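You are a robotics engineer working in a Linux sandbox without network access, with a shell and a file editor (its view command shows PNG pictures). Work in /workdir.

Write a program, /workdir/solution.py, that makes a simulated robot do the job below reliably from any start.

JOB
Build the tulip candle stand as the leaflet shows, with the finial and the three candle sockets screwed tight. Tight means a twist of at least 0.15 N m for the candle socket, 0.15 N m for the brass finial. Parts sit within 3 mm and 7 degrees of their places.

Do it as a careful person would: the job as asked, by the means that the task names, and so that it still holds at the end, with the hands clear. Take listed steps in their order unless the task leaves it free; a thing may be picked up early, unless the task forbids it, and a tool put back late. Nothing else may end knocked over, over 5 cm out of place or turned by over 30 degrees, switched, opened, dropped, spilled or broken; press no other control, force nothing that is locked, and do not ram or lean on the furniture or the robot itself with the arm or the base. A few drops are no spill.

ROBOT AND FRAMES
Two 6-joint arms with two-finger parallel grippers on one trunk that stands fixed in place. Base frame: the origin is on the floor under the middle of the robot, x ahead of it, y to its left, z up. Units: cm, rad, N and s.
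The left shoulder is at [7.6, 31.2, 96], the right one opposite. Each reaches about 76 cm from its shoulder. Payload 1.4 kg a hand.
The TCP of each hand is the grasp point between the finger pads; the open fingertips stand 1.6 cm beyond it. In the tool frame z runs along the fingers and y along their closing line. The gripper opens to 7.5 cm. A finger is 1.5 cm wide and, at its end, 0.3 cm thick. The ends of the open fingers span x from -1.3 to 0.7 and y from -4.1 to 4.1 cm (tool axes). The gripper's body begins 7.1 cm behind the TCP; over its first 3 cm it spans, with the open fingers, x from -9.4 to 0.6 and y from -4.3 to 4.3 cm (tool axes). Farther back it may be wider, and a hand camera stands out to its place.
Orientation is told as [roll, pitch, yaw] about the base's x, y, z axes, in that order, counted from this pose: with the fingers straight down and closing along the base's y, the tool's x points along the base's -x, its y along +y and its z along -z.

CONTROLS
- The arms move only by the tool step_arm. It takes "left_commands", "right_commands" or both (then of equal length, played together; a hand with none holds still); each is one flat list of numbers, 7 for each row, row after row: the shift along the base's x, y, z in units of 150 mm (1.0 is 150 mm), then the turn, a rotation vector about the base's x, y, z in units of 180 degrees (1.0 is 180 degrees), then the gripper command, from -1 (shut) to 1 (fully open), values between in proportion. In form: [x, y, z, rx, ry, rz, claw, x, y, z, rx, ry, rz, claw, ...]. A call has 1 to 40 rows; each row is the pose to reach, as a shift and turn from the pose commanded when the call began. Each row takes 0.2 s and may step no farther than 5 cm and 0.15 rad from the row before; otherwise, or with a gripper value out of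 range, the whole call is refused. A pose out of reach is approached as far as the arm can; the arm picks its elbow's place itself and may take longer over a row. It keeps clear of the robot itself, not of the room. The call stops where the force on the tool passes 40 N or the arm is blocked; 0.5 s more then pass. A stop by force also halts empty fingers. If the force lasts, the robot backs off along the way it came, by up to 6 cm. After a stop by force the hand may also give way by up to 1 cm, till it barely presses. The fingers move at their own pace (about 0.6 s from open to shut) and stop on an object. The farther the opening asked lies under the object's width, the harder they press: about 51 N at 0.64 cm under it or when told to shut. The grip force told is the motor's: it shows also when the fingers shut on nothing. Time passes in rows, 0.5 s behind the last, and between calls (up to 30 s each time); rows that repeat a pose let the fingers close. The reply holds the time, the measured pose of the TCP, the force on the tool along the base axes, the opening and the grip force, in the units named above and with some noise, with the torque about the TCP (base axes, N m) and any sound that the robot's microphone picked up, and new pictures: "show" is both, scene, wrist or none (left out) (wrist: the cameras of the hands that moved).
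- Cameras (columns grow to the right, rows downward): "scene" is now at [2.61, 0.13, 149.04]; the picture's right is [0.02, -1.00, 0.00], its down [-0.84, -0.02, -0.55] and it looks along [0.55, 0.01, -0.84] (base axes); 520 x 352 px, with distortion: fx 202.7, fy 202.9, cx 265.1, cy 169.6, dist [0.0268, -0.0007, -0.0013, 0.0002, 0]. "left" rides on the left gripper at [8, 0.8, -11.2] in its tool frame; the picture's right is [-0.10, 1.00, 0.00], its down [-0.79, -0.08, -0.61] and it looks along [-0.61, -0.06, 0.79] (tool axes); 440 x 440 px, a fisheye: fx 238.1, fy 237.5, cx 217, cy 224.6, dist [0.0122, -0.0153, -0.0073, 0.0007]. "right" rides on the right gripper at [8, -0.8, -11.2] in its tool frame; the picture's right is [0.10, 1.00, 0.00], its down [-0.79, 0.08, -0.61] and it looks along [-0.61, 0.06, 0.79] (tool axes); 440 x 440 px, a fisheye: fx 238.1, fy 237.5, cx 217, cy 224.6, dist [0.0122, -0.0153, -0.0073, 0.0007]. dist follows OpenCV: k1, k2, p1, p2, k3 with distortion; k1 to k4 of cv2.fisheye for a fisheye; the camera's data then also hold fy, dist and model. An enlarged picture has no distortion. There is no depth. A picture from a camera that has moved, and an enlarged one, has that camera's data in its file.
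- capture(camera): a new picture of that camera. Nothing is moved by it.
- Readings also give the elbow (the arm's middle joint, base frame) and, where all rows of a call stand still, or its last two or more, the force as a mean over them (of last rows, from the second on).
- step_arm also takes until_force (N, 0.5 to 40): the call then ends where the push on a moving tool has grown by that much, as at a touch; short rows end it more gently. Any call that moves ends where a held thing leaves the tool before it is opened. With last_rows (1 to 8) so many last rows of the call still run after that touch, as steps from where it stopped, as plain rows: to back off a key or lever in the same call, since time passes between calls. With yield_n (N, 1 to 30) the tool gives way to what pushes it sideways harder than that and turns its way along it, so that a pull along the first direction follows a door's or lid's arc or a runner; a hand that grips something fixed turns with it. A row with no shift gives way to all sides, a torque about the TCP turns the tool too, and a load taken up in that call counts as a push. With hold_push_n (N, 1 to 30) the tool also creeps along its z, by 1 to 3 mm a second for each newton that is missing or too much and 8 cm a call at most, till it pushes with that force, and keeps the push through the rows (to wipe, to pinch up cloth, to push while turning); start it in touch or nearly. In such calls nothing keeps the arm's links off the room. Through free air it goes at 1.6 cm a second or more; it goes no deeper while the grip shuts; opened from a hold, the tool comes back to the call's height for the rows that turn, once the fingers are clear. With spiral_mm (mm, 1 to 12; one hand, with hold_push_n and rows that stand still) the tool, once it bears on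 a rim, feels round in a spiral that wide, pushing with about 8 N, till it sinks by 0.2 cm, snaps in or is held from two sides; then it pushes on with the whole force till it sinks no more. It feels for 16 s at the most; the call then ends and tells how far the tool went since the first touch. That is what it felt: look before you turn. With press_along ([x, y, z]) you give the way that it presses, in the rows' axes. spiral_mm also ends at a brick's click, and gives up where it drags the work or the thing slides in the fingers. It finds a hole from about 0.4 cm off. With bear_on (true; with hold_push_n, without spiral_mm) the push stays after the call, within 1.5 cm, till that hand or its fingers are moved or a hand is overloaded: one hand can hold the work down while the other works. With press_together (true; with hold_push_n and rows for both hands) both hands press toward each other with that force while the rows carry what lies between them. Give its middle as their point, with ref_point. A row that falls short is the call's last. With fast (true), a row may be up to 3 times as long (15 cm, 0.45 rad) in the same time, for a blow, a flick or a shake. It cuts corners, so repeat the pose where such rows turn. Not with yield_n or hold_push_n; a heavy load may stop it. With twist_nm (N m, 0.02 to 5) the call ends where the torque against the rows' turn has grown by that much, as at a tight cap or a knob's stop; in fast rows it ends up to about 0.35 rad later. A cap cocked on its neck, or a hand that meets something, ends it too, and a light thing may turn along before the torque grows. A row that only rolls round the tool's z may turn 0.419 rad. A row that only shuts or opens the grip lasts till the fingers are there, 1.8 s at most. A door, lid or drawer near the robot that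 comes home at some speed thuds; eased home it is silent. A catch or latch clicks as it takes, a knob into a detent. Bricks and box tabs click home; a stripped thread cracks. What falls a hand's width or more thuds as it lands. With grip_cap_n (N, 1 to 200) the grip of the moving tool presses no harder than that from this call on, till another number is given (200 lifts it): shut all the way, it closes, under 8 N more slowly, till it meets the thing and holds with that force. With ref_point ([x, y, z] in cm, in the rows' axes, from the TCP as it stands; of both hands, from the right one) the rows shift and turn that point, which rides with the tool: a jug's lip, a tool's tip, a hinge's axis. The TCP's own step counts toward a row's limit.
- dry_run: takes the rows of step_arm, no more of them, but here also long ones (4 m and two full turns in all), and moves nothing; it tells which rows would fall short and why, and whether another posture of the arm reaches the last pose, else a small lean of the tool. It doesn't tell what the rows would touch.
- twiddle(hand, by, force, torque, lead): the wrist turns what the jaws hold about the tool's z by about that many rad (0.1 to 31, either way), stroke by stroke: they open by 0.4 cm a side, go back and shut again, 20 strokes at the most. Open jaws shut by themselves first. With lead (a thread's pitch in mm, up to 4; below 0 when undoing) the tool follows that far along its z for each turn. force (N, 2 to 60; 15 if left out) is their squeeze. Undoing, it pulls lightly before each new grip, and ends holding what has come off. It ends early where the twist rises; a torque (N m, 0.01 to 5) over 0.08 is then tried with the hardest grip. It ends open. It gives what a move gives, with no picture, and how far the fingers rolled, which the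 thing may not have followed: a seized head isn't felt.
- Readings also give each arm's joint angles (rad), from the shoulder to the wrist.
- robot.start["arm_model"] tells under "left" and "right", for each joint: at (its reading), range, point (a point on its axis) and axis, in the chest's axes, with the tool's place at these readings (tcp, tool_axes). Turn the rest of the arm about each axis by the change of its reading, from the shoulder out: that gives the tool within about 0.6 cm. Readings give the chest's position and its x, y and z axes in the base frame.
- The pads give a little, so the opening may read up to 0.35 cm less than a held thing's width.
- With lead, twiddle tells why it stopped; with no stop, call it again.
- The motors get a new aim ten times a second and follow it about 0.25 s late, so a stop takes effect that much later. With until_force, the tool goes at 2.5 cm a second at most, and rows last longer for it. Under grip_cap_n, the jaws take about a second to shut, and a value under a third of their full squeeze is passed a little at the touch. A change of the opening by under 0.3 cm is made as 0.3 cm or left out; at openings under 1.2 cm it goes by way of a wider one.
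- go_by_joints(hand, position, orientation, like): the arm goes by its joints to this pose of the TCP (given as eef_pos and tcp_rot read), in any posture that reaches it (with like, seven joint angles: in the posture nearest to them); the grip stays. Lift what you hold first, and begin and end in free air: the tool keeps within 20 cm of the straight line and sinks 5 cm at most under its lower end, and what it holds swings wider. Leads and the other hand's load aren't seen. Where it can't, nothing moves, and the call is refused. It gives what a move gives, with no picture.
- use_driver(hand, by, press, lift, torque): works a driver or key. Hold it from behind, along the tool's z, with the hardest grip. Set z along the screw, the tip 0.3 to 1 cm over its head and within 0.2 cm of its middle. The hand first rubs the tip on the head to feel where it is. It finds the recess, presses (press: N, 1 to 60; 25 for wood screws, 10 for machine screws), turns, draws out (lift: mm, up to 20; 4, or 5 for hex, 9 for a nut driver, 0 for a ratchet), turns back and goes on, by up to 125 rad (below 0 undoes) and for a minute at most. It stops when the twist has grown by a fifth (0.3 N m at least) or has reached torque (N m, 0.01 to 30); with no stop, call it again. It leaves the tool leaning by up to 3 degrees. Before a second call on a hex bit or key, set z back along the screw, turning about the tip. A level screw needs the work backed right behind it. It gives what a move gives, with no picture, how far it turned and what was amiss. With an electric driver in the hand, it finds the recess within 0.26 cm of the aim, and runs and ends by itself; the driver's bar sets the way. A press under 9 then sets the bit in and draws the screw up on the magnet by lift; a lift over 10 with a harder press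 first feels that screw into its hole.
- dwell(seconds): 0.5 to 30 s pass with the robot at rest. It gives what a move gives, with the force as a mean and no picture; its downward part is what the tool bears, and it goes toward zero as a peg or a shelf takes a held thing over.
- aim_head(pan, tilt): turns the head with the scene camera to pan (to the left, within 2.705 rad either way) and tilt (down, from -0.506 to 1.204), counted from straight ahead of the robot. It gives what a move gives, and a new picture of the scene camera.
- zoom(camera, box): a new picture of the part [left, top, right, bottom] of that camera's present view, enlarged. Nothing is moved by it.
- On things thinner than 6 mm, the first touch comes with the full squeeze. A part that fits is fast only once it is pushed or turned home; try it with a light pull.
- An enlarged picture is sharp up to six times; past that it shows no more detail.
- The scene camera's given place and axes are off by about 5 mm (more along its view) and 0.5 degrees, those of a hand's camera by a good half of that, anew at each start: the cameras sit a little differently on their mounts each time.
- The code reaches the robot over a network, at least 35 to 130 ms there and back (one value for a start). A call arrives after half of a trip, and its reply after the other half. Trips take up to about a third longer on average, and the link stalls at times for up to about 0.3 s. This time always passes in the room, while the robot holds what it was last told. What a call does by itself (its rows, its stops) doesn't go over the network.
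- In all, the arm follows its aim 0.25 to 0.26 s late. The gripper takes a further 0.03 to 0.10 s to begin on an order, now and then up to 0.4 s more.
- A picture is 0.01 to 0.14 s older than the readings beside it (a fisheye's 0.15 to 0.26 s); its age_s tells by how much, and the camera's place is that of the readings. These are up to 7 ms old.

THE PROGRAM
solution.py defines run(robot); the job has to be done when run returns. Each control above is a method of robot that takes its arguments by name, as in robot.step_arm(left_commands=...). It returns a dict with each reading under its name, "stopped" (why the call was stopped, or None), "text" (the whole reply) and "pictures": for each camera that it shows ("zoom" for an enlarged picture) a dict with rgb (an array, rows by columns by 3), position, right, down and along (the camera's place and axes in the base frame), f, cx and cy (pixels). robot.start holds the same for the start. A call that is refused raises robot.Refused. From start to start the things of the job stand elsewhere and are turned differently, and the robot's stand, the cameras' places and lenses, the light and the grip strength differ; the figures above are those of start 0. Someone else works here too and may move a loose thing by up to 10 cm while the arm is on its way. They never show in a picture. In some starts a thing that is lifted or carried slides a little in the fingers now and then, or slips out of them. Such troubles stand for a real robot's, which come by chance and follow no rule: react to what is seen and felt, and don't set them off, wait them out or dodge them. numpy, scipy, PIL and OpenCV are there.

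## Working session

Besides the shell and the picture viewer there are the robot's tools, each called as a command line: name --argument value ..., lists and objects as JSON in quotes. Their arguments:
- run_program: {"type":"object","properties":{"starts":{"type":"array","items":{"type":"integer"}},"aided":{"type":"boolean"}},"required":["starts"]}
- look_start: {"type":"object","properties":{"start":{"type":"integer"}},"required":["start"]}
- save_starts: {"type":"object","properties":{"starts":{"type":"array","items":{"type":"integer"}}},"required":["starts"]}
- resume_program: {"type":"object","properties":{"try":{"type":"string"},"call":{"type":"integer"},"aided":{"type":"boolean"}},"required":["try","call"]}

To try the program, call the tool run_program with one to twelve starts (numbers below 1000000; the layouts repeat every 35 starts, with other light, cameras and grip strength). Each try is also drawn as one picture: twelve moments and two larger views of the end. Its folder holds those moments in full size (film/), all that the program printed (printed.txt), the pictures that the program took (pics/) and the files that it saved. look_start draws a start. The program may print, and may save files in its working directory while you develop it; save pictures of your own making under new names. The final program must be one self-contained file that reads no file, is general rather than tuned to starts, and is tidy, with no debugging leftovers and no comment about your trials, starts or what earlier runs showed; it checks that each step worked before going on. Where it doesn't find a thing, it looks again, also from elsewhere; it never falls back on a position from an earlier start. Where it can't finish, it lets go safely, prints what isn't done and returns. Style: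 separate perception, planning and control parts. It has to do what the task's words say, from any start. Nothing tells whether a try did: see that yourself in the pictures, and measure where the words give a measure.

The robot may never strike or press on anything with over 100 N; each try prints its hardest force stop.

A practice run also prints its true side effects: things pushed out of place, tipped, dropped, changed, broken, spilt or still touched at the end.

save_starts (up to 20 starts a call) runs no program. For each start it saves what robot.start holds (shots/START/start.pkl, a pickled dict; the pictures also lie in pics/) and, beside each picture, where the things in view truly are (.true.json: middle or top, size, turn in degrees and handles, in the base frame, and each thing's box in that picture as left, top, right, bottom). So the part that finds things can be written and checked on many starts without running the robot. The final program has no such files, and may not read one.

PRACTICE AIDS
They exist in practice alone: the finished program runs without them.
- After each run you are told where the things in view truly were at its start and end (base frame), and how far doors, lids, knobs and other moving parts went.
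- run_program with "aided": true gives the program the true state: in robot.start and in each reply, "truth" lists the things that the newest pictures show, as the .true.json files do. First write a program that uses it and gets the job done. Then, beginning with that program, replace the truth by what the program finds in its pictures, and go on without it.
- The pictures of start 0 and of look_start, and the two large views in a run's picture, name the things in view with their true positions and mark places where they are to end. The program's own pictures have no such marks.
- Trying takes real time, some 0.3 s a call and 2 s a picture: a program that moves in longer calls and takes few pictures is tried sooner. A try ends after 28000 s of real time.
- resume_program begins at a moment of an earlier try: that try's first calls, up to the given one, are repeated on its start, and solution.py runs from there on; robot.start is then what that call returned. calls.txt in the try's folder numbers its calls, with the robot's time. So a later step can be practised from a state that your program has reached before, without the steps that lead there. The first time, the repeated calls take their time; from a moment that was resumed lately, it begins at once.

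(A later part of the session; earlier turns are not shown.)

```bash
cd /workdir; cat src/60_arm*; cat src/80_job*
```

```text
# =====================================================================================
# Control: the arms
# =====================================================================================

class Link:
    """Passes calls on to the robot, and the readings in each reply on to both arms."""

    def __init__(self, robot):
        self.robot, self.arms = robot, []

    def call(self, name, **arguments):
        try:
            reply = getattr(self.robot, name)(**arguments)
        except self.robot.Refused as refusal:
            raise Trouble('the robot refused %s: %s' % (name, refusal)) from None
        for arm in self.arms:
            arm.read(reply)
        return reply


class Chain:
    """The six joints of an arm."""

    USED = [0, 1, 3, 4, 5, 6]
    STRAIGHTEST_ELBOW = 0.45

    def __init__(self, model, chest):
        self.rest = np.array(model['at'], float)[self.USED]
        self.limits = np.array(model['range'], float)[self.USED]
        self.limits[2, 0] = self.STRAIGHTEST_ELBOW
        self.points = apply(chest, np.array(model['point'])[self.USED])
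        self.axes = unit(np.array(model['axis'])[self.USED] @ chest[:3, :3].T)
        self.tool = chest @ pose(model['tcp'], square_up(np.array(model['tool_axes'], float).T))
        self.base = self.points[0]

    def forward(self, joints):
        """The tool's pose, its slope by the joints, and a point on each joint's axis."""
        turn, shift = np.eye(3), np.zeros(3)
        axes, points = np.zeros((2, 6, 3))
        for i, angle in enumerate(joints - self.rest):
            axes[i], points[i] = turn @ self.axes[i], turn @ self.points[i] + shift
            turn = turn @ rot(self.axes[i] * angle)
            shift = points[i] - turn @ self.points[i]
        tool = pose(shift, turn) @ self.tool
        return tool, np.vstack([np.cross(axes, tool[:3, 3] - points).T, axes.T]), points

    def inverse(self, goal, joints=None):
        """Joint angles that put the tool at the goal, or None."""
        if joints is None:
            bearing = azimuth_of(goal[:3, 3] - self.base)
            turn = wrap(azimuth_of(goal[:3, 1]) - math.pi / 2 - bearing)
            mirror = -np.sign(self.axes[0, 2])
            joints = np.array([-mirror * bearing, 0.4, 1.6, 0.6, math.pi / 2, 0.8 * mirror * turn])
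        for _ in range(25):
            tool, slope, _ = self.forward(joints)
            error = difference(goal, tool)
            if np.abs(error[:3]).max() < 2e-3 and np.abs(error[3:]).max() < 1e-4:
                return wrap(joints)
            step = np.linalg.lstsq(slope, error, rcond=1e-6)[0]
            joints = joints + step * min(1.0, 0.5 / np.abs(step).max())
            joints[2] = max(joints[2], 0.33)
        return None

    def room(self, joints):
        """How far the joint nearest to a limit is from it."""
        if joints is None:
            return -1.0
        return float(min(np.min(joints - self.limits[:, 0]), np.min(self.limits[:, 1] - joints)))


class Play:
    """Learns by how much each joint stays behind its aim: a bias, and friction against the way it goes."""

    GROWTH_WITH_REACH = np.array([0, 0.00026, 0, 0, 0, 0])

    def __init__(self, chain):
        self.chain = chain
        self.value = np.c_[[0, -0.002, -0.001, 0, 0, 0], [0.0045, 0.004, 0.0085, 0.008, 0.0075, 0.007]]
        self.cov = np.tile(np.diag([0.004, 0.0025]) ** 2, (6, 1, 1))

    def lag(self, way, joints):
        reach = np.linalg.norm((self.chain.forward(joints)[0][:3, 3] - self.chain.base)[:2])
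        return self.value[:, 0] + way * (self.value[:, 1] + self.GROWTH_WITH_REACH * reach)

    def drift(self, amount):
        self.cov[:, 0, 0] += amount ** 2
        self.cov[:, 1, 1] += (0.3 * amount) ** 2

    def learn(self, way, surprise, moved):
        for i in np.flatnonzero(moved):
            row = np.array([1, way[i]])
            gain = self.cov[i] @ row / (row @ self.cov[i] @ row + 0.002 ** 2)
            self.value[i] += gain * np.clip(surprise[i], -0.02, 0.02)
            self.cov[i] -= np.outer(gain, row @ self.cov[i])


class Arm:
    """One arm. As a frame it is the tool where it truly is: the joints' readings plus estimated offsets."""

    OFFSETS = np.array([0.016, 0.016, 0.016, 0.032, 0.032, 0.032])
    BACKLASH = np.array([0.0022, 0.0008, 0.0003, 0.0003, 0.0006, 0.0008])
    STIFFNESS = np.array([80.0, 80.0, 80.0, 10.0, 10.0, 10.0])

    def __init__(self, link, side, estimate):
        self.link, self.side, self.estimate = link, side, estimate
        link.arms.append(self)
        self.sign = 1 if side == 'left' else -1
        start = link.robot.start
        self.chain = Chain(start['arm_model'][side], pose(start['chest position'], square_up(np.array(start['chest axes']).T)))
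        self.block = estimate.add(self.OFFSETS)
        self.play = Play(self.chain)
        self.way, self.lash = np.zeros(6), np.zeros(6)
        self.joints, self.cached, self.shapes = None, (None, None), {}
        self.read(start)
        self.aim = self.joints
        self.opening, self.squeeze = FULL_OPENING, None
        self.held, self.lead = None, np.zeros(6)
        self.lens = start['pictures'][side]
        self.camera = Frame(self, inv(self.reading) @ camera_pose(self.lens), spread(0.28, 0.35))

    def read(self, reply):
        """Takes in the readings of a reply."""
        side = self.side
        if side + '_eef_pos' in reply:
            axes = Rotation.from_euler('xyz', reply[side + '_tcp_rot']).as_matrix() @ FINGERS_DOWN
            self.update(pose(reply[side + '_eef_pos'], axes), np.array(reply[side + '_joint angles'], float)[Chain.USED])
            self.force = np.array(reply.get(side + '_mean force', reply[side + '_force']), float)
            self.torque = np.array(reply[side + '_wrist_torque'], float)
            self.width = reply[side + '_grip_width']

    def update(self, reading, coarse):
        """Takes in the tool's pose as read, which tells the joints more finely than their own readings do."""
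        joints = self.chain.inverse(reading, coarse)
        joints = coarse if joints is None else joints
        if self.joints is not None:
            travel = np.maximum(np.abs(joints - self.joints) - 0.001, 0)
            self.lash = np.clip(self.lash + np.sign(joints - self.joints) * travel / 0.002, -1, 1)
            backlash = 0.0004 * np.minimum(travel / 0.01, 1) + 0.00015
            wander = (0.0015 * np.sqrt(travel) + 0.004 * min(np.linalg.norm(travel), 2.0)) * (1, 1, 1, 1.5, 1.5, 1.5)
            self.estimate.loosen(self.block, np.hypot(backlash, wander))
        self.reading, self.joints, self.cached = reading, joints, (None, None)

    def loosen(self, share):
        """Gives up a share of what was learnt about the offsets."""
        self.estimate.loosen(self.block, share * self.OFFSETS)

    @property
    def offsets(self):
        return self.estimate.mean[self.block]

    def posture(self):
        if self.cached[0] is not self.estimate.mean:
            self.cached = self.estimate.mean, self.chain.forward(self.joints + self.offsets - self.BACKLASH * self.lash)
        return self.cached[1]

    @property
    def at(self):
        return self.posture()[0]

    def slope(self):
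        rows = np.zeros((6, len(self.estimate.mean)))
        rows[:, self.block] = self.posture()[1]
        return rows

    @property
    def shape(self):
        width = round(self.width, 2)
        if width not in self.shapes:
            self.shapes = {width: gripper_shape(width)}
        return self.shapes[width]

    def solve(self, goal, near=None):
        """The joint readings at which the tool truly is at the goal, or None."""
        joints = self.chain.inverse(goal, None if near is None else near + self.offsets)
        return None if joints is None else joints - self.offsets

    def tool_at(self, joints):
        return self.chain.forward(joints + self.offsets)[0]

    def give(self, joints, force, torque=(0, 0, 0)):
        """By how much the aims must lead the joints for the tool to exert a force and a torque."""
        return self.chain.forward(joints)[1].T @ np.r_[np.asarray(force) / 100, torque] / self.STIFFNESS

    def track(self, path):
        """The joint readings along a path of tool poses."""
        joints, track = self.joints, []
        for goal in path:
            joints = self.solve(goal, joints)
            if self.chain.room(joints) < 0.025:
                raise Trouble('the %s arm does not reach' % self.side)
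            track.append(joints)
        return track

    def aims_for(self, track, push):
        """Aims that make the joints follow a track in spite of friction and backlash while the tool exerts a push."""
        reached, way, aims = self.joints - self.BACKLASH * self.lash, self.way.copy(), []
        aim = self.aim - self.lead
        for count, joints in enumerate(track, 1):
            moves = np.abs(joints - reached) > np.where(np.sign(joints - reached) == way, 0.0003, 0.0008)
            way = np.where(moves, np.sign(joints - reached), way)
            reached = np.where(moves, joints, reached)
            aim = np.where(moves, joints + self.BACKLASH * way + self.play.lag(way, joints), aim)
            lead = self.lead + (self.give(joints, push) - self.lead) * min(1.0, count / min(len(track), 4))
            aims.append(aim + lead)
        return aims, way, lead

    def send(self, aims, openings=None, **options):
        """Plays joint aims as rows of step_arm; tells why it was stopped, if it was."""
        openings = [self.opening] * len(aims) if openings is None else openings
        rows, last = [], self.aim
        for aim, opening in zip(aims, openings):
            step = difference(self.chain.forward(aim)[0], self.chain.forward(last)[0])
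            parts = math.ceil(max(np.linalg.norm(step[:3]) / 4.6, np.linalg.norm(step[3:]) / 0.14, 0.5))
            rows += [(last + (aim - last) * (k + 1) / parts, opening) for k in range(parts)]
            last = aim
        for first in range(0, len(rows), 40):
            origin, commands = self.chain.forward(self.aim)[0], []
            for aim, opening in rows[first:first + 40]:
                step = difference(self.chain.forward(aim)[0], origin)
                commands += [*(step[:3] / 15), *(step[3:] / math.pi), 2 * opening / FULL_OPENING - 1]
            reply = self.link.call('step_arm', **{self.side + '_commands': [float(c) for c in commands]}, **options)
            self.aim, self.opening = aim, opening
            if reply['stopped']:
                self.aim, self.lead = self.joints, np.zeros(6)
                return reply['stopped']
        return None

    def play_aims(self, aims, openings=None, **options):
        stopped = self.send(aims + aims[-1:], openings and openings + openings[-1:], **options)
        if stopped:
            raise Stop(stopped)

    def follow(self, track, push=None, openings=None, **options):
        """Moves along a track of joint readings: in touch, with a push in newtons, or else in free air."""
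        before = self.joints
        aims, self.way, self.lead = self.aims_for(track, self.bearing_force if push is None else push)
        self.play_aims(aims, openings, **options)
        self.play.drift(0.0005 + 0.004 * min(1.0, np.abs(self.joints - before).max()))
        if push is None:
            surprise = self.aim - self.joints - self.lead - self.play.lag(self.way, self.joints)
            if np.abs(surprise).max() > 0.05:
                self.aim = self.aim - surprise
            else:
                self.play.learn(self.way, surprise, (self.joints - before) * self.way > 0.004)

    @property
    def bearing_force(self):
        return Z * (self.held.kind.weight if self.held else 0.0)

    def move(self, goal, stride=1.5, push=None, **options):
        self.follow(self.track(line(self.at, goal, stride)), push, **options)

    def settle(self, goal, point, weights, tolerance, tries=6):
        """Creeps to a nearby goal with the joints that promise the least weighted error at a point of the tool."""
        for attempt in range(tries + 1):
            carry = weights[:, None] * lever(self.at[:3, :3] @ point)
            error, slope = carry @ difference(goal, self.at), carry @ self.posture()[1]
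            if np.linalg.norm(error) < tolerance or attempt == tries:
                return np.linalg.norm(error) < tolerance
            lag, bias = self.aim - self.joints - self.lead, self.play.lag(0, self.joints)
            friction, options = self.play.lag(1, self.joints) - bias, []
            for count in (1, 2, 3, 4):
                for used in map(list, combinations(range(6), count)):
                    step = np.zeros(6)
                    step[used] = np.linalg.solve(slope[:, used].T @ slope[:, used] + 4 * np.eye(count), slope[:, used].T @ error)
                    slack = np.maximum(0.75 * friction - np.sign(step) * (lag - bias), 0)
                    scatter = np.abs(np.sign(step)) * (0.001 + 0.08 * slack)
                    cost = np.sum((slope @ step - error) ** 2) + np.sum((slope * scatter) ** 2)
                    options.append((cost, step, slack))
            _, step, slack = min(options, key=lambda option: option[0])
            self.way = np.where(step != 0, np.sign(step), self.way)
            self.play_aims([self.aim + step + np.sign(step) * slack])

    def bear(self, push):
        """Exerts a push where the hand is."""
        self.follow([self.joints] * 3, push)

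    def slacken(self, goal):
        """Eases off all pushes, toward a pose in which the tool is borne by what it holds."""
        joints = self.track([goal])[0]
        end, self.way, self.lead = joints + self.play.lag(0, joints), np.zeros(6), np.zeros(6)
        self.play_aims([self.aim + (end - self.aim) * share for share in eased(6)])

    def grip(self, opening, squeeze=None):
        """Opens or shuts the fingers where the hand is."""
        options = {} if squeeze in (None, self.squeeze) else {'grip_cap_n': squeeze}
        self.squeeze = squeeze or self.squeeze
        opening = min(opening, FULL_OPENING)
        self.play_aims([self.aim], [opening], **options)

    def grips(self, kind):
        """Whether the fingers are shut on something as wide as a kind of part."""
        return self.opening == 0 and abs(self.width + 0.08 - 2 * kind.grip_radius) < 0.35

    def park_at(self, goal):
        """Goes to a pose in free air by the robot's own joint motion, which also tells the aim exactly."""
        joints = self.chain.inverse(goal)
        angles = Rotation.from_matrix(goal[:3, :3] @ FINGERS_DOWN).as_euler('xyz')
        self.link.call('go_by_joints', hand=self.side, position=[float(v) for v in goal[:3, 3]],
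                       orientation=[float(v) for v in angles], like=[float(v) for v in np.insert(joints, 2, 0)])
        self.aim, self.way, self.lead = joints, np.sign(joints - self.joints), np.zeros(6)


# =====================================================================================
# The job
# =====================================================================================

class Job:
    """Goes through the leaflet, and starts a step over where it did not work."""

    ATTEMPTS = 6

    def __init__(self, robot):
        estimate, link = Estimate(), Link(robot)
        self.arms = [Arm(link, side, estimate) for side in ('left', 'right')]
        self.eyes = Eyes(link, estimate, self.arms)
        self.plan = Planner(self.eyes, self.arms)
        self.hands = Hands(self.eyes, self.plan)
        self.seats = {}

    def insist(self, step, *arguments):
        """Does a step; after trouble it takes the hands away, looks at everything again and starts the step over."""
        for attempt in range(self.ATTEMPTS):
            try:
                if attempt:
                    self.recover(keep_hold=attempt % 2 == 1)
                return step(*arguments)
            except Trouble as trouble:
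                print('Trouble:', trouble)
        raise Trouble('no attempt worked')

    def free_hands(self, keep_hold=False):
        """Takes both hands clear of the work."""
        for arm in self.arms:
            part = arm.held
            if part and arm.width < 0.25:
                arm.held = None
                self.eyes.lose(part)
            if not arm.held and arm.opening == 0:
                arm.grip(arm.width + 1.6)
            arm.bear(arm.bearing_force)
            self.hands.withdraw(arm, float(np.clip(self.plan.summit() + 3 - arm.at[2, 3], 0, 7)) + 1)
        for arm in sorted(self.arms, key=lambda arm: (bool(arm.held), -np.linalg.norm((arm.at - self.eyes.foot.at)[:2, 3]))):
            if arm.held and not (keep_hold and arm.grips(arm.held.kind)):
                self.hands.put_down(arm)
            self.hands.rest(arm)

    def recover(self, keep_hold):
        if self.eyes.layout:
            self.free_hands(keep_hold)
            for arm in self.arms:
                arm.loosen(0.3)
            self.eyes.survey()

    def need(self, kind):
        """The parts of a kind that stand ready; if none is known, it looks for them with every camera."""
        eyes = self.eyes
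        ready = lambda: [part for part in eyes.parts if part.kind is kind and not part.seat]
        places = [*eyes.layout.trays, np.mean(eyes.layout.trays, axis=0)]
        for arm, place in zip(self.arms * 2, places + places[-1:]):
            if not ready():
                self.hands.go(arm, self.plan.viewpoint(arm, np.r_[place, 0]), FULL_OPENING)
                eyes.search_all([eyes.whole(arm)])
                self.hands.rest(arm)
        if not ready():
            raise Trouble('no %s is to be seen' % kind)
        return ready()

    def look_round(self):
        for arm in self.arms:
            arm.park_at(self.plan.rest_pose(arm))
        for pan, tilt in ((0.0, 1.0), (0.0, 0.85), (0.25, 1.1), (-0.25, 1.1)):
            if self.eyes.map_table(pan, tilt):
                self.eyes.survey()
                return self.need(FOOT)
        raise Trouble('the trays are not to be seen')

    def calibrate(self, arm, tray):
        self.need(FOOT)
        self.hands.calibrate(arm, tray)
        self.hands.rest(arm)

    def place_foot(self):
        """Brings the foot to where both arms will reach all its branches."""
        self.need(FOOT)
        for _ in range(2):
            tow = self.plan.choose_tow(self.eyes.foot, self.eyes.layout.room)
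            if tow:
                self.hands.rest(self.plan.other(tow[0]))
                self.hands.tow(*tow)

    def mount(self, seat):
        """Puts a part on a seat, screws it tight if it is of that kind, and checks it."""
        hands, plan, kind = self.hands, self.plan, seat.kind
        self.need(FOOT)
        arm = next((arm for arm in self.arms if arm.held), None)
        if seat.part and kind.screws:
            arm = max(self.arms, key=lambda arm: plan.choose_stroke(arm, seat)[0])
            _, tilt, first, angle = plan.choose_stroke(arm, seat)
            hands.watchers = [arm]
            hands.approach(arm, seat.part, lambda: grasp(kind, seat.part.at, first - angle / 2, max(tilt, 20 * DEG)), kind.lift)
        else:
            if arm is None:
                parts = [seat.part] if seat.part else self.need(kind)
                arm, part, tilt, azimuth = plan.choose_fetch(seat, parts)
                hands.pick(arm, part, tilt, azimuth)
            azimuth = plan.choose_azimuth(arm, seat)
            hands.line_up(arm, seat, azimuth)
            hands.lower(arm, seat, azimuth)
            if kind.screws and not hands.start_thread(arm, seat):
                raise Trouble('the thread of the %s has not taken' % kind)
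            hands.let_go(arm, seat)
        if kind.screws:
            hands.screw(arm, seat)
        hands.withdraw(arm, kind.lift)
        hands.check_seated(seat)
        seat.done = True

    def build(self):
        if not self.seats:
            self.insist(self.look_round)
            for arm, tray in zip(self.arms, self.eyes.layout.trays):
                self.insist(self.calibrate, arm, tray)
            self.insist(self.place_foot)
        for kind, carrier, places, entry in LEAFLET:
            if kind not in self.seats:
                self.seats[kind] = [Seat(kind, part, place, entry)
                                    for part in self.eyes.stand if part.kind is carrier for place in places]
            while seats := [seat for seat in self.seats[kind] if not seat.done]:
                self.insist(self.mount, self.plan.choose_seat(seats))

    def finish(self):
        """Takes the hands clear, and tells what is left undone."""
        for _ in range(3):
            try:
                self.free_hands()
                break
            except Trouble as trouble:
                print('Trouble:', trouble)
        undone = [(kind.count - sum(seat.done for seat in self.seats.get(kind, [])), kind) for kind, *_ in LEAFLET]
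        undone = ['%d x %s' % entry for entry in undone if entry[0]]
        print('Not done: ' + ', '.join(undone) if undone else 'The candle stand is built.')


def run(robot):
    job = Job(robot)
    try:
        job.build()
    except Trouble as trouble:
        print('Giving up:', trouble)
    job.finish()
```

```bash
cd /workdir; cat src/50_plan*; cat src/25_parts*
```

```text
# =====================================================================================
# Planning: grasps, viewpoints and ways through free air
# =====================================================================================

AZIMUTHS = np.arange(-180, 180, 10) * DEG
TILTS = np.array([30, 35, 25, 40, 20, 45]) * DEG


def grasp(kind, at, azimuth, tilt):
    """The tool's pose that grips a part standing at a pose."""
    axes = turn_between(Z, at[:3, 2]) @ pointing(azimuth, tilt)
    ahead = np.cross(axes[:, 1], at[:3, 2])
    tip = apply(at, (kind.grip_at, 0, kind.tip_height)) - (0.56 * math.cos(tilt) - 0.4 * math.sin(tilt)) * ahead
    return pose(tip - axes @ FINGER_TIP, axes)


def holding_at(part, seat, height, azimuth):
    """The tool's pose that holds its part a height above a seat."""
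    there = seat.at @ pose(height * Z)
    if part.kind.round:
        there = there @ upright((0, 0, 0), azimuth - attitude(there @ inv(part.local))[0])
    return there @ inv(part.local)


def hand_balls(opening):
    """Balls (x, y, z, radius) in the tool's axes that stand for the fingers, the gripper, the camera and the wrist."""
    balls = []
    for side in (1, -1):
        sections = (FINGER_SECTIONS + (0, opening / 2, 0)) * (1, side, 1)
        for near, far in zip(sections[:-1], sections[1:]):
            for share in (0, 0.33, 0.67):
                corners = near + share * (far - near)
                balls += [(*point, 0.05) for point in (*corners, (corners[0] + corners[1]) / 2, (corners[2] + corners[3]) / 2)]
    balls += [(x, y, -9, 2.2) for x in (-7.6, -4.4, -1.2) for y in (-4, 0, 4)]
    balls += [(-4.4, 0, z, 3.4) for z in (-13, -17, -21, -25)]
    balls += [(8.5, 0, -12, 2.3), (5, 0, -12.5, 1.3), (2, 0, -12.5, 1.3)]
    return np.array(balls)


def part_balls(kind):
    """Balls in the part's axes that stand for its underside and flanks."""
    return np.array([(x + radius * math.cos(a), y + radius * math.sin(a), z, 0.05) for x, y, radius, low, high in kind.bulk
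                     for a in np.arange(8) * math.pi / 4 for z in (low, high)])


def placed(balls, at):
    return np.c_[apply(at, balls[:, :3]), balls[:, 3]]


def arm_balls(arm, joints):
    """Balls that stand for a whole arm in a posture."""
    tool, _, points = arm.chain.forward(joints + arm.offsets)
    forearm = [(*(points[2] + share * (points[3] - points[2])), 4.5) for share in np.linspace(0, 1, 5)]
    return np.vstack([placed(hand_balls(arm.opening), tool), forearm])


class Obstacles:
    """Parts as upright cylinders, and other things as balls."""

    def __init__(self, bodies, balls=None, floor=-np.inf):
        rows = [np.c_[apply(at, np.c_[kind.bulk[:, :2], kind.bulk[:, 3:].mean(axis=1)]), kind.bulk[:, 2],
                      (kind.bulk[:, 4] - kind.bulk[:, 3]) / 2] for kind, at in bodies]
        self.cylinders = np.vstack(rows) if rows else np.array([[0, 0, -1e3, 0, 0]])
        self.balls, self.floor = balls, floor

    def clearance(self, balls):
        offset = balls[:, None, :3] - self.cylinders[:, :3]
        out = np.hypot(offset[..., 0], offset[..., 1]) - self.cylinders[:, 3]
        up = np.abs(offset[..., 2]) - self.cylinders[:, 4]
        gaps = np.hypot(np.maximum(out, 0), np.maximum(up, 0)) + np.minimum(np.maximum(out, up), 0)
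        least = np.min(np.minimum(gaps.min(axis=1), balls[:, 2] - self.floor) - balls[:, 3])
        if self.balls is not None:
            apart = np.linalg.norm(balls[:, None, :3] - self.balls[:, :3], axis=2) - balls[:, 3:] - self.balls[:, 3]
            least = min(least, apart.min() - 1.5)
        return float(least)


class Planner:
    """Chooses poses and ways from what the eyes know."""

    def __init__(self, eyes, arms):
        self.eyes, self.arms = eyes, arms

    def other(self, arm):
        return self.arms[1] if arm is self.arms[0] else self.arms[0]

    def obstacles(self, without=(), arm=None, floor=-np.inf):
        """The parts but those named and, for an arm, the other arm."""
        bodies = [(part.kind, part.at) for part in self.eyes.parts if part not in without]
        other = None if arm is None else self.other(arm)
        return Obstacles(bodies, other and arm_balls(other, other.joints), self.eyes.level + floor)

    def around(self, seat, part):
        """What a hand that holds a part on a seat may run into; what lies right under the part is always cleared."""
        under = [other for other in self.eyes.stand if other.seat and np.linalg.norm((other.seat.at - seat.at)[:2, 3]) < 0.5]
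        return self.obstacles([part, *under])

    @staticmethod
    def rest_pose(arm):
        return pose((22, 42 * arm.sign, 99), pointing(0.3 * arm.sign, 25 * DEG))

    def viewpoint(self, arm, point, turn=0.0, tilt=15 * DEG, back=11.0):
        """A pose, above all the parts, from which an arm's camera overlooks a point."""
        azimuth = self.bearing(arm, point) + turn
        for extra in range(0, 25, 2):
            at = pose(np.r_[point[:2], self.summit() + 5.5] - (back + extra) * heading(azimuth), pointing(azimuth, tilt))
            if arm.chain.room(arm.solve(at)) > 0.15:
                return at
        raise Trouble('the %s arm has no viewpoint' % arm.side)

    def summit(self):
        """How high the stand reaches."""
        return max([self.eyes.level + STUD_TOP] + [part.at[2, 3] + part.kind.height for part in self.eyes.stand])

    def hover(self, seat):
        """The height above a seat at which a part is clear of the stand, wherever that may have been pushed."""
        return max(seat.entry + 1.8, self.summit() + 0.8 - seat.at[2, 3])

    @staticmethod
    def way_up(arm, height):
        """A track that lifts the tool by a height; where that is out of reach, it also draws back and tilts."""
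        start = arm.at
        back = -heading(attitude(start)[0])
        for lift in (height, 0.7 * height, 0.4 * height):
            for slant in (0, 0.3, 0.6, 1.0):
                try:
                    return arm.track(line(start, nudged(start, np.r_[lift * (Z + slant * back), -0.25 * slant * start[:3, 1]]), 0.8))
                except Trouble:
                    continue
        return [arm.joints]

    def route(self, arm, goal):
        """A track of joint readings from where the arm is up, across and down to a goal."""
        start, end = arm.at, arm.solve(goal)
        if arm.chain.room(end) < 0.03:
            raise Trouble('the %s arm does not reach' % arm.side)
        balls = hand_balls(max(arm.opening, arm.width))
        if arm.held:
            balls = np.vstack([balls, placed(part_balls(arm.held.kind), arm.held.local)])
        room = self.obstacles([arm.held], arm, floor=1.5)
        floor = min(start[2, 3], goal[2, 3])
        best = None
        for back in (0, 5, 10, 15):
            for height in floor + np.array([0, 2, 4, 6, 8, 10, 12, 15, 18, 21, 24, 27]):
                vias = [self.raised(arm, at, height, back) for at in (start, goal)]
                first, last = arm.solve(vias[0], arm.joints), arm.solve(vias[1], end)
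                if min(arm.chain.room(first), arm.chain.room(last)) < 0.05:
                    break
                across = [arm.tool_at(first + share * (last - first)) for share in np.linspace(0, 1, 14)]
                gap = min(room.clearance(placed(balls, at)) for at in across)
                for at, via in zip((start, goal), vias):
                    there = room.clearance(placed(balls, at))
                    for share in (0.25, 0.5, 0.75):
                        on_way = room.clearance(placed(balls, between(at, via, share)))
                        gap = min(gap, on_way if on_way < min(there, 2.0) - 0.3 else np.inf)
                if best is None or gap > best[0] + 0.2:
                    best = gap, vias, first, last
                if gap >= 2.5:
                    break
            if best and best[0] >= 2.5:
                break
        if best is None or best[0] < 0.6:
            raise Trouble('the %s arm has no free way' % arm.side)
        _, vias, first, last = best
        track = arm.track(line(start, vias[0], 2.5)) if np.abs(difference(vias[0], start)).max() > 0.1 else []
        way = np.linalg.norm(vias[1][:3, 3] - vias[0][:3, 3])
        count = math.ceil(1.5 * max(way / 3.5, np.abs(last - first).max() / 0.12) + 0.5)
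        track += [first + share * (last - first) for share in eased(count)]
        if np.abs(difference(vias[1], goal)).max() > 0.1:
            track += [arm.solve(at, last) for at in line(vias[1], goal, 2.0)]
        return track

    @staticmethod
    def raised(arm, at, height, back):
        """The pose lifted to a height and, where that is far up, drawn back toward the arm's base."""
        lift = max(0.0, height - at[2, 3])
        return shifted(at, lift * Z - back * unit((at[:3, 3] - arm.chain.base) * (1, 1, 0)))

    @staticmethod
    def bearing(arm, point):
        return azimuth_of(point - arm.chain.base)

    def ease(self, arm, poses, opening, room):
        """How comfortable a set of tool poses is: 1 at best, under 0 when out of reach or in the way of something."""
        balls, joints, worst = hand_balls(opening), None, 1.0
        for at in poses:
            joints = arm.solve(at, joints)
            worst = min(worst, (arm.chain.room(joints) - 0.08) / 0.3)
            if worst < 0:
                return worst
            worst = min(worst, (room.clearance(placed(balls, at)) - 0.1) / 1.0)
        return worst

    def watching(self, arm, point, away_from):
        """A pose from which an idle arm's camera sees a point from the side, across the line of the working camera."""
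        room, options = self.obstacles(arm=arm, floor=2.0), []
        sight = point - away_from
        for turn in np.arange(-60, 61, 15) * DEG:
            azimuth = self.bearing(arm, point) + turn
            for distance, rise, tilt in ((24, 4, 45), (24, 8, 40), (28, 4, 45), (28, 10, 40), (32, 12, 40)):
                axes = pointing(azimuth, tilt * DEG)
                eye = point - distance * heading(azimuth) + rise * Z
                at = pose(eye - axes @ arm.camera.nominal[:3, 3], axes)
                joints = arm.solve(at)
                if arm.chain.room(joints) < 0.15:
                    continue
                gap = room.clearance(arm_balls(arm, joints))
                across = abs(math.sin(azimuth - azimuth_of(sight)))
                options.append((min(gap, 3.5) + 3 * across - 0.08 * distance - 0.05 * rise - 0.2 * abs(turn), gap, at))
        options = [option for option in options if option[1] > 2.0]
        return max(options, key=lambda option: option[0])[2] if options else None

    def comfort(self, arm, tools, heights, opening, room, lead=0.0):
        """For each tool pose, how well an arm manages it at some heights above; it likes to point a lead past its bearing."""
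        scores = []
        for tool in tools:
            turn = wrap(attitude(tool)[0] - self.bearing(arm, tool[:3, 3]))
            ease = self.ease(arm, [shifted(tool, h * Z) for h in heights], opening, room) if abs(turn) < 1.75 else -1
            scores.append(ease - 0.2 * (turn - lead) ** 2 if ease > 0 else -np.inf)
        return np.array(scores)

    def choose_hold(self, arm, part, seat):
        """A score, and the tilt and the azimuth with which an arm best picks a part up to take it to a seat."""
        kind, room, best = part.kind, self.obstacles([part], floor=TRAY_FLOOR - 0.7), (-np.inf, None, None)
        turn = azimuth_of(seat.at[:3, 0]) - azimuth_of(part.at[:3, 0])
        for rank, tilt in enumerate(TILTS):
            if best[0] > 1.95 - 0.1 * rank:
                break
            here = self.comfort(arm, [grasp(kind, part.at, a, tilt) for a in AZIMUTHS], (0, kind.lift), kind.opening, room)
            if np.isfinite(here).any():
                there = self.comfort(arm, [grasp(kind, seat.at, a + turn, tilt) for a in AZIMUTHS],
                                     (0, max(self.hover(seat), kind.lift)), kind.opening, self.around(seat, part))
                scores = here + (there.max() if kind.round else there) - 0.1 * rank
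                if scores.max() > best[0]:
                    best = scores.max(), tilt, AZIMUTHS[np.argmax(scores)]
        return best

    def choose_fetch(self, seat, parts):
        """The arm, the part, the tilt and the azimuth with which to fill a seat; near parts are taken first."""
        pairs = sorted(((arm, part) for arm in self.arms for part in parts),
                       key=lambda pair: np.linalg.norm((pair[1].middle - pair[0].chain.base)[:2]))
        best = -np.inf, None
        for arm, part in pairs:
            score, tilt, azimuth = self.choose_hold(arm, part, seat)
            if score > best[0]:
                best = score, (arm, part, tilt, azimuth)
            if best[0] > 0.9:
                break
        if best[1] is None:
            raise Trouble('no arm can take a %s to its place' % seat.kind)
        return best[1]

    def choose_azimuth(self, arm, seat):
        """The azimuth from which an arm best sets the part that it holds on a seat."""
        part = arm.held
        azimuths = AZIMUTHS if part.kind.round else AZIMUTHS[:1]
        scores = self.comfort(arm, [holding_at(part, seat, 0, a) for a in azimuths], (0, self.hover(seat)), part.kind.opening,
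                              self.around(seat, part), 0.7 * part.kind.screws)
        if part.kind.round and not np.isfinite(scores).any():
            raise Trouble('the %s cannot be set down as it is held' % part.kind)
        return azimuths[np.argmax(scores)]

    def choose_seat(self, seats):
        """The seat to fill next: the farthest, so that no hand has to reach over what is mounted."""
        arm = min(self.arms, key=lambda arm: min([np.linalg.norm(part.middle - arm.chain.base) for part in self.eyes.loose
                                                  if part.kind is seats[0].kind], default=0))
        return max(seats, key=lambda seat: np.linalg.norm(apply(seat.at, seat.kind.grip_point) - arm.chain.base))

    def choose_spot(self, arm):
        """A tool pose that sets the held part down on a free place."""
        part, layout = arm.held, self.eyes.layout
        room = self.obstacles([part])
        spots = np.array([(*(tray + (x, y)), 0) for tray in layout.trays for x in range(-12, 13, 2) for y in range(-10, 11, 2)])
        options = []
        for spot in spots[layout.lookup(layout.on_tray, spots) > part.kind.size + 1]:
            there = Seat(part.kind, self.eyes.table, pose(spot + TRAY_FLOOR * Z), 0)
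            tool = holding_at(part, there, 0, self.bearing(arm, spot))
            tool = turned_about(tool, spot, self.bearing(arm, spot) - attitude(tool)[0])
            gap = min([room.clearance(placed(part_balls(part.kind), tool @ part.local))]
                      + [np.linalg.norm(spot[:2] - holder[:2]) - 2 - part.kind.size for holder in self.eyes.holders])
            options.append((min(gap, 3) - 0.02 * np.linalg.norm(spot[:2] - arm.at[:2, 3]), tool))
        for _, tool in sorted(options, key=lambda option: -option[0]):
            if self.ease(arm, [tool, shifted(tool, part.kind.lift * Z)], part.kind.opening, room) > 0.1:
                return tool
        raise Trouble('there is no free place for the %s' % part.kind)

    def site_cost(self, centres, yaws):
        """How awkward the cups are to reach when the foot stands at these places."""
        turns = yaws[:, None] + np.arange(3) * THIRD
        cups = centres[:, None] + (POCKET_RADIUS + CUP_REACH) * np.stack([np.cos(turns), np.sin(turns)], axis=2)
        cost = 0
        for arm, easy in zip(self.arms, (48, 42)):
            reach = np.linalg.norm(cups - arm.chain.base[:2], axis=2)
            cost = cost + np.maximum(reach.max(axis=1) - easy, 0) ** 2 + np.maximum(29 - reach.min(axis=1), 0) ** 2
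        return cost

    def choose_tow(self, foot, room_at):
        """The arm, and the foot's poses on the way, that bring it to a better place; None if it is good enough.

        Lifted a little by the end of a bracket, the foot swivels on its far edge and slides along that bracket.
        """
        centre, yaw = foot.at[:2, 3], azimuth_of(foot.at[:3, 0])
        now = self.site_cost(centre[None], np.array([yaw]))[0]
        margin = min(FOOT_RADIUS + 1.5, room_at(centre[None])[0] - 0.2)
        grid = np.meshgrid(yaw + np.arange(3) * THIRD, np.arange(-70, 71, 7) * DEG, np.arange(0, 24), np.arange(-49, 50, 7) * DEG)
        start, first, distance, second = (axis.ravel() for axis in grid)

        def place(index, shares):
            along = lambda angle: np.stack([np.cos(angle), np.sin(angle)], axis=-1)
            angle = start[index] + shares[0] * first[index]
            heel = centre - FOOT_HEEL * along(start[index]) + shares[1] * distance[index, None] * along(angle)
            angle = angle + shares[2] * second[index]
            return heel + FOOT_HEEL * along(angle), angle

        stages = [np.clip(t - np.arange(3), 0, 1) for t in np.linspace(0, 3, 19)]
        cost = self.site_cost(*place(slice(None), (1, 1, 1))) + 4 * (first ** 2 + second ** 2) + 0.1 * distance
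        for shares in stages:
            cost[room_at(place(slice(None), shares)[0]) < margin] = np.inf
        cost[np.cos(start) > 0.3] = np.inf
        level = foot.at[2, 3]
        room = self.obstacles([foot])
        for index in np.argsort(cost)[:400]:
            if cost[index] > 0.7 * now - 8:
                break
            poses = [upright((*xy, level), angle) for xy, angle in (place(index, shares) for shares in stages)]
            for arm in sorted(self.arms, key=lambda arm: -heading(start[index]) @ unit(arm.chain.base - foot.at[:3, 3])):
                for tilt in (35 * DEG, 45 * DEG, 55 * DEG):
                    tools = [grasp(FOOT, at, azimuth_of(at[:3, 0]) + math.pi, tilt) for at in poses]
                    if self.ease(arm, [shifted(tools[0], 4 * Z), *tools[::3], shifted(tools[-1], 4 * Z)], FOOT.opening, room) > 0.3:
                        return arm, tilt, poses
        return None

    def free_to_turn(self, arm, kind, tools, room):
        return [self.ease(arm, [tool, shifted(tool, 1.2 * Z)], kind.opening, room) > 0.1 for tool in tools]

    def first_stroke(self, arm, seat):
        """How far an arm can turn the part that it holds on a seat clockwise."""
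        angles = np.arange(1, 19) * 10 * DEG
        tools = [turned_about(arm.at, seat.at[:3, 3], -angle) for angle in angles]
        return angles[max(0, [*self.free_to_turn(arm, seat.kind, tools, self.around(seat, arm.held)), False].index(False) - 1)]

    def choose_stroke(self, arm, seat):
        """A score, the tilt, the first azimuth and the angle of the best strokes by which an arm can screw a part in."""
        kind, room, best = seat.kind, self.around(seat, seat.part), (-np.inf, None, None, None)
        turns = self.bearing(arm, seat.at[:3, 3]) + np.arange(90, -91, -10) * DEG
        for tilt in np.arange(5, 41, 5) * DEG:
            if best[0] > math.pi - tilt:
                break
            first = 0
            for last, free in enumerate(self.free_to_turn(arm, kind, [grasp(kind, seat.at, a, tilt) for a in turns], room)):
                first = first if free else last + 1
                if last > first + 2 and turns[first] - turns[last] - tilt > best[0]:
                    best = turns[first] - turns[last] - tilt, tilt, turns[first], turns[first] - turns[last]
        return best


# =====================================================================================
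# What the parts look like, where they go and how they are held
# =====================================================================================

POCKET_RADIUS, PLATE_TOP, POCKET_TOP, POST_TOP, STUD_TOP = 1.8, 10.5, 12.5, 13.4, 15.8
CUP_REACH, CUP_TOP, CUP_STUD_TOP, PEG_TOP = 6.6, 3.6, 4.8, 3.06
FOOT_RADIUS, FOOT_HEEL = 6.8, 5.7
TRAY_FLOOR = 0.6
FULL_OPENING = 7.5
THIRD = 2 * math.pi / 3


def foot_shape():
    shape = Shape().lathe([
        (0, 0), (6.8, 0), (6.8, 2.0), (6.2, 2.6), (3.6, 2.6), (3.0, 3.2), (1.1, 4.2), (0.9, 4.95), (1.75, 6.42),
        (0.79, 8.42), (1.39, 9.39), (2.9, 10.18), (2.9, PLATE_TOP), (0.85, PLATE_TOP), (0.85, POST_TOP),
        (0.37, POST_TOP), (0.37, STUD_TOP - 0.08), (0.29, STUD_TOP), (0, STUD_TOP)])
    for k in range(3):
        at = upright((0, 0, 0), k * THIRD)
        shape.box((POCKET_RADIUS - 0.82, POCKET_RADIUS + 0.82), (-0.82, 0.82), (PLATE_TOP + 0.002, POCKET_TOP), at)
        shape.block([(x, y, z) for y in (-0.38, 0.38)
                     for x, z in ((2.3, 9.59), (2.3, 10.49), (6.98, 10.29), (6.98, 10.49))], at)
        shape.box((5.94, 6.98), (-0.484, 0.484), (10.492, 10.88), at)
    return shape


def branch_shape():
    shape = Shape().box((-0.57, 0.56), (-0.57, 0.57), (2.07, PEG_TOP)).box((-0.45, 0.45), (-0.45, 0.45), (0, 2.068))
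    shape.tube([(x, 0, z) for x, z in ((0.56, 2.57), (1.58, 2.57), (2.37, 2.21), (3.14, 1.27), (4.03, 0.8),
                                       (5.51, 0.8), (6.33, 1.25), (6.68, 2.16))], 0.385)
    return shape.lathe([(0, 2.39), (0.48, 2.39), (0.89, 2.6), (0.89, CUP_TOP), (0.27, CUP_TOP),
                        (0.27, CUP_STUD_TOP - 0.08), (0.19, CUP_STUD_TOP), (0, CUP_STUD_TOP)], pose((CUP_REACH, 0, 0)))


def candle_shape():
    return turned([(0, 0), (0.7, 0), (0.7, 5.59), (0.31, 6.2), (0, 6.2)], smooth=(2,))


def turned(profile, smooth=()):
    return Shape().lathe(profile, smooth=smooth)


class Kind:
    """One kind of part.

    bulk lists upright cylinders (x, y, radius, bottom, top) that enclose it. It is gripped on a round side of
    grip_radius that stands grip_at along its x, with the fingertips tip_height above its bottom. stored is its shape
    together with its holder. A search for it begins where its tint shows, taken as the point mark, and must score likeness.
    """

    def __init__(self, name, shape, bulk, weight, grip_radius, tip_height, squeeze, likeness, grip_at=0.0,
                 count=3, tint='brass', mark=None, stored=None, yaws=(0.0,), screws=False):
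        self.name, self.shape, self.bulk, self.weight = name, shape, np.array(bulk, float), weight
        self.count, self.tint, self.stored, self.likeness = count, tint, stored or shape, likeness
        self.rests, self.round, self.screws = [upright((0, 0, 0), yaw) for yaw in yaws], len(yaws) == 1, screws
        self.grip_radius, self.tip_height, self.squeeze, self.grip_at = grip_radius, tip_height, squeeze, grip_at
        self.opening = min(2 * grip_radius + 1.6, FULL_OPENING)
        self.height = self.bulk[:, 4].max()
        self.lift = max(3.5, self.height - tip_height + 0.6)
        back, front = np.min(self.bulk[:, 0] - self.bulk[:, 2]), np.max(self.bulk[:, 0] + self.bulk[:, 2])
        self.middle = np.array([(back + front) / 2, 0, self.height / 2])
        self.size = math.hypot(front - back, self.height) / 2
        self.mark = self.middle if mark is None else np.array(mark, float)
        self.grip_point = np.array([grip_at, 0, tip_height + 0.6])

    def __repr__(self):
        return self.name


FOOT = Kind('foot', foot_shape(),
            [(0, 0, 6.8, 0, 2.6), (0, 0, 2.9, 2.6, POCKET_TOP), (0, 0, 0.85, POCKET_TOP, POST_TOP),
             (0, 0, 0.4, POST_TOP, STUD_TOP)]
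            + [(*(r * heading(k * THIRD))[:2], 0.7, 9.7, 10.9) for k in range(3) for r in (3.6, 5.0, 6.4)],
            weight=17.0, grip_radius=0.48, tip_height=10.0, squeeze=200, likeness=0.28, grip_at=6.46,
            count=1, mark=(0, 0, PLATE_TOP), yaws=np.arange(0, 120, 6) * DEG)
BRANCH = Kind('branch', branch_shape(),
              [(0, 0, 0.8, 0, PEG_TOP), (1.6, 0, 0.7, 1.9, 3.0), (3.0, 0, 0.7, 0.8, 2.3), (4.4, 0, 0.7, 0.4, 1.2),
               (CUP_REACH, 0, 0.9, 0.6, CUP_TOP), (CUP_REACH, 0, 0.3, CUP_TOP, CUP_STUD_TOP)],
              weight=0.8, grip_radius=0.88, tip_height=2.3, squeeze=200, likeness=0.33, grip_at=CUP_REACH,
              mark=(3.3, 0, 1.2), stored=branch_shape().box((-1.0, 1.0), (-1.0, 1.0), (0, 1.8), edges=False),
              yaws=np.arange(0, 360, 10) * DEG)
DISC = Kind('locking disc', turned([(0.42, 0.01), (0.42, 0), (2.59, 0), (2.59, 0.9), (0.42, 1.1), (0.42, 0.01)]),
            [(0, 0, 2.6, 0, 1.1)], weight=0.8, grip_radius=2.59, tip_height=0.15, squeeze=25, likeness=0.55, count=1)
FINIAL = Kind('finial', turned([(0, 0), (1.33, 0), (1.33, 1.8), (0.5, 2.41), (0.78, 3.09), (0.13, 4.3), (0, 4.3)]),
              [(0, 0, 1.35, 0, 2.1), (0, 0, 0.8, 2.1, 4.3)], weight=0.5, grip_radius=1.33, tip_height=0.35, squeeze=32,
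              likeness=0.45, count=1, mark=(0, 0, 1.2), screws=True)
PAN = Kind('wax pan', turned([(0.36, 0.01), (0.36, 0), (2.78, 0), (2.78, 0.96), (2.66, 0.96), (2.66, 0.2), (0.36, 0.2),
                              (0.36, 0.01)]),
           [(0, 0, 2.8, 0, 1.0)], weight=0.3, grip_radius=2.78, tip_height=0.15, squeeze=20, likeness=0.5)
SOCKET = Kind('candle socket', turned([(0, 0), (1.435, 0), (1.435, 2.4), (1.28, 2.7), (0.9, 2.7), (0.75, 2.52), (0.75, 1.2),
                                       (0, 1.2)], smooth=(2, 5)),
              [(0, 0, 1.45, 0, 2.7)], weight=0.5, grip_radius=1.435, tip_height=1.25, squeeze=32, likeness=0.6, screws=True)
CANDLE = Kind('candle', candle_shape(), [(0, 0, 0.7, 0, 6.7)], weight=0.1, grip_radius=0.7, tip_height=2.8, squeeze=12,
              likeness=0.38, tint='wax', stored=candle_shape().lathe([(0, 0), (1.385, 0), (1.385, 1.4), (0.7, 1.4)]))
GLASS = Kind('glass', turned([(1.7, 0.01), (1.7, 0), (1.88, 0), (1.88, 1.68), (1.88, 2.19), (2.76, 4.34), (2.52, 5.66),
                              (2.3, 7.18), (2.82, 9.04), (2.61, 9.04), (2.1, 7.18), (1.7, 0.01)], smooth=(4, 5, 6, 7, 10)),
             [(0, 0, 1.9, 0, 2.5), (0, 0, 2.85, 2.5, 9.05)], weight=0.5, grip_radius=2.8, tip_height=3.6, squeeze=15,
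             likeness=0.3, tint='ruby')
SEARCH_ORDER = FOOT, GLASS, BRANCH, PAN, DISC, SOCKET, FINIAL, CANDLE

# The leaflet's steps: the kind, the kind that carries it, its poses on that, and how far above them it begins to enter.
LEAFLET = [
    (BRANCH, FOOT, [upright(POCKET_RADIUS * heading(k * THIRD) + PLATE_TOP * Z, k * THIRD) for k in range(3)], 2.0),
    (DISC, FOOT, [pose((0, 0, 13.6))], 2.2),
    (FINIAL, FOOT, [pose((0, 0, 14.7))], 1.1),
    (PAN, BRANCH, [pose((CUP_REACH, 0, CUP_TOP))], 1.2),
    (SOCKET, BRANCH, [pose((CUP_REACH, 0, CUP_TOP + 0.22))], 0.98),
    (CANDLE, BRANCH, [pose((CUP_REACH, 0, CUP_TOP + 1.48))], 1.45),
    (GLASS, BRANCH, [pose((CUP_REACH, 0, CUP_TOP + 0.22))], 7.9)]

FINGER_TIP = np.array([0.69, 0.0, 1.45])
FINGER_SECTIONS = np.array([
    [(0.69, 0.0, 1.45), (-0.43, 0.0, 1.44), (-0.43, 0.28, 1.44), (0.69, 0.28, 1.45)],
    [(0.68, 0.02, -0.4), (-2.03, 0.02, -0.4), (-2.03, 0.69, -0.4), (0.68, 0.49, -0.4)],
    [(0.62, 0.11, -3.7), (-4.4, 0.11, -3.7), (-4.4, 0.93, -3.7), (0.62, 1.82, -3.7)],
    [(0.6, 0.2, -7.1), (-9.4, 0.2, -7.1), (-9.4, 1.5, -7.1), (0.6, 2.6, -7.1)]])


def gripper_shape(opening):
    """The two fingers, of which the outlines near the tips are known well, and the body behind them."""
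    shape = Shape(0.15, 0.1)
    for side in (1, -1):
        sections = (FINGER_SECTIONS + (0, opening / 2, 0)) * (1, side, 1)
        for i, (near, far) in enumerate(zip(sections[:-1], sections[1:])):
            shape.block(np.vstack([near, far]), edges=False)
            normals = unit(np.cross(np.roll(far, -1, 0) - near, far - np.roll(near, -1, 0)))
            normals *= np.sign(np.sum(normals * (near - near.mean(axis=0)), axis=1, keepdims=True))
            for j in range(4 if i < 2 else 0):
                shape.edge(near[j], far[j], normals[j - 1], normals[j], crease=False)
                if i == 0:
                    shape.edge(near[j], near[(j + 1) % 4], normals[j], Z, crease=False)
    return shape.box((-9.4, 0.6), (-4.6, 4.6), (-10.1, -6.2), edges=False).box((-7.4, -1.4), (-3, 3), (-20, -10.1), edges=False)
```

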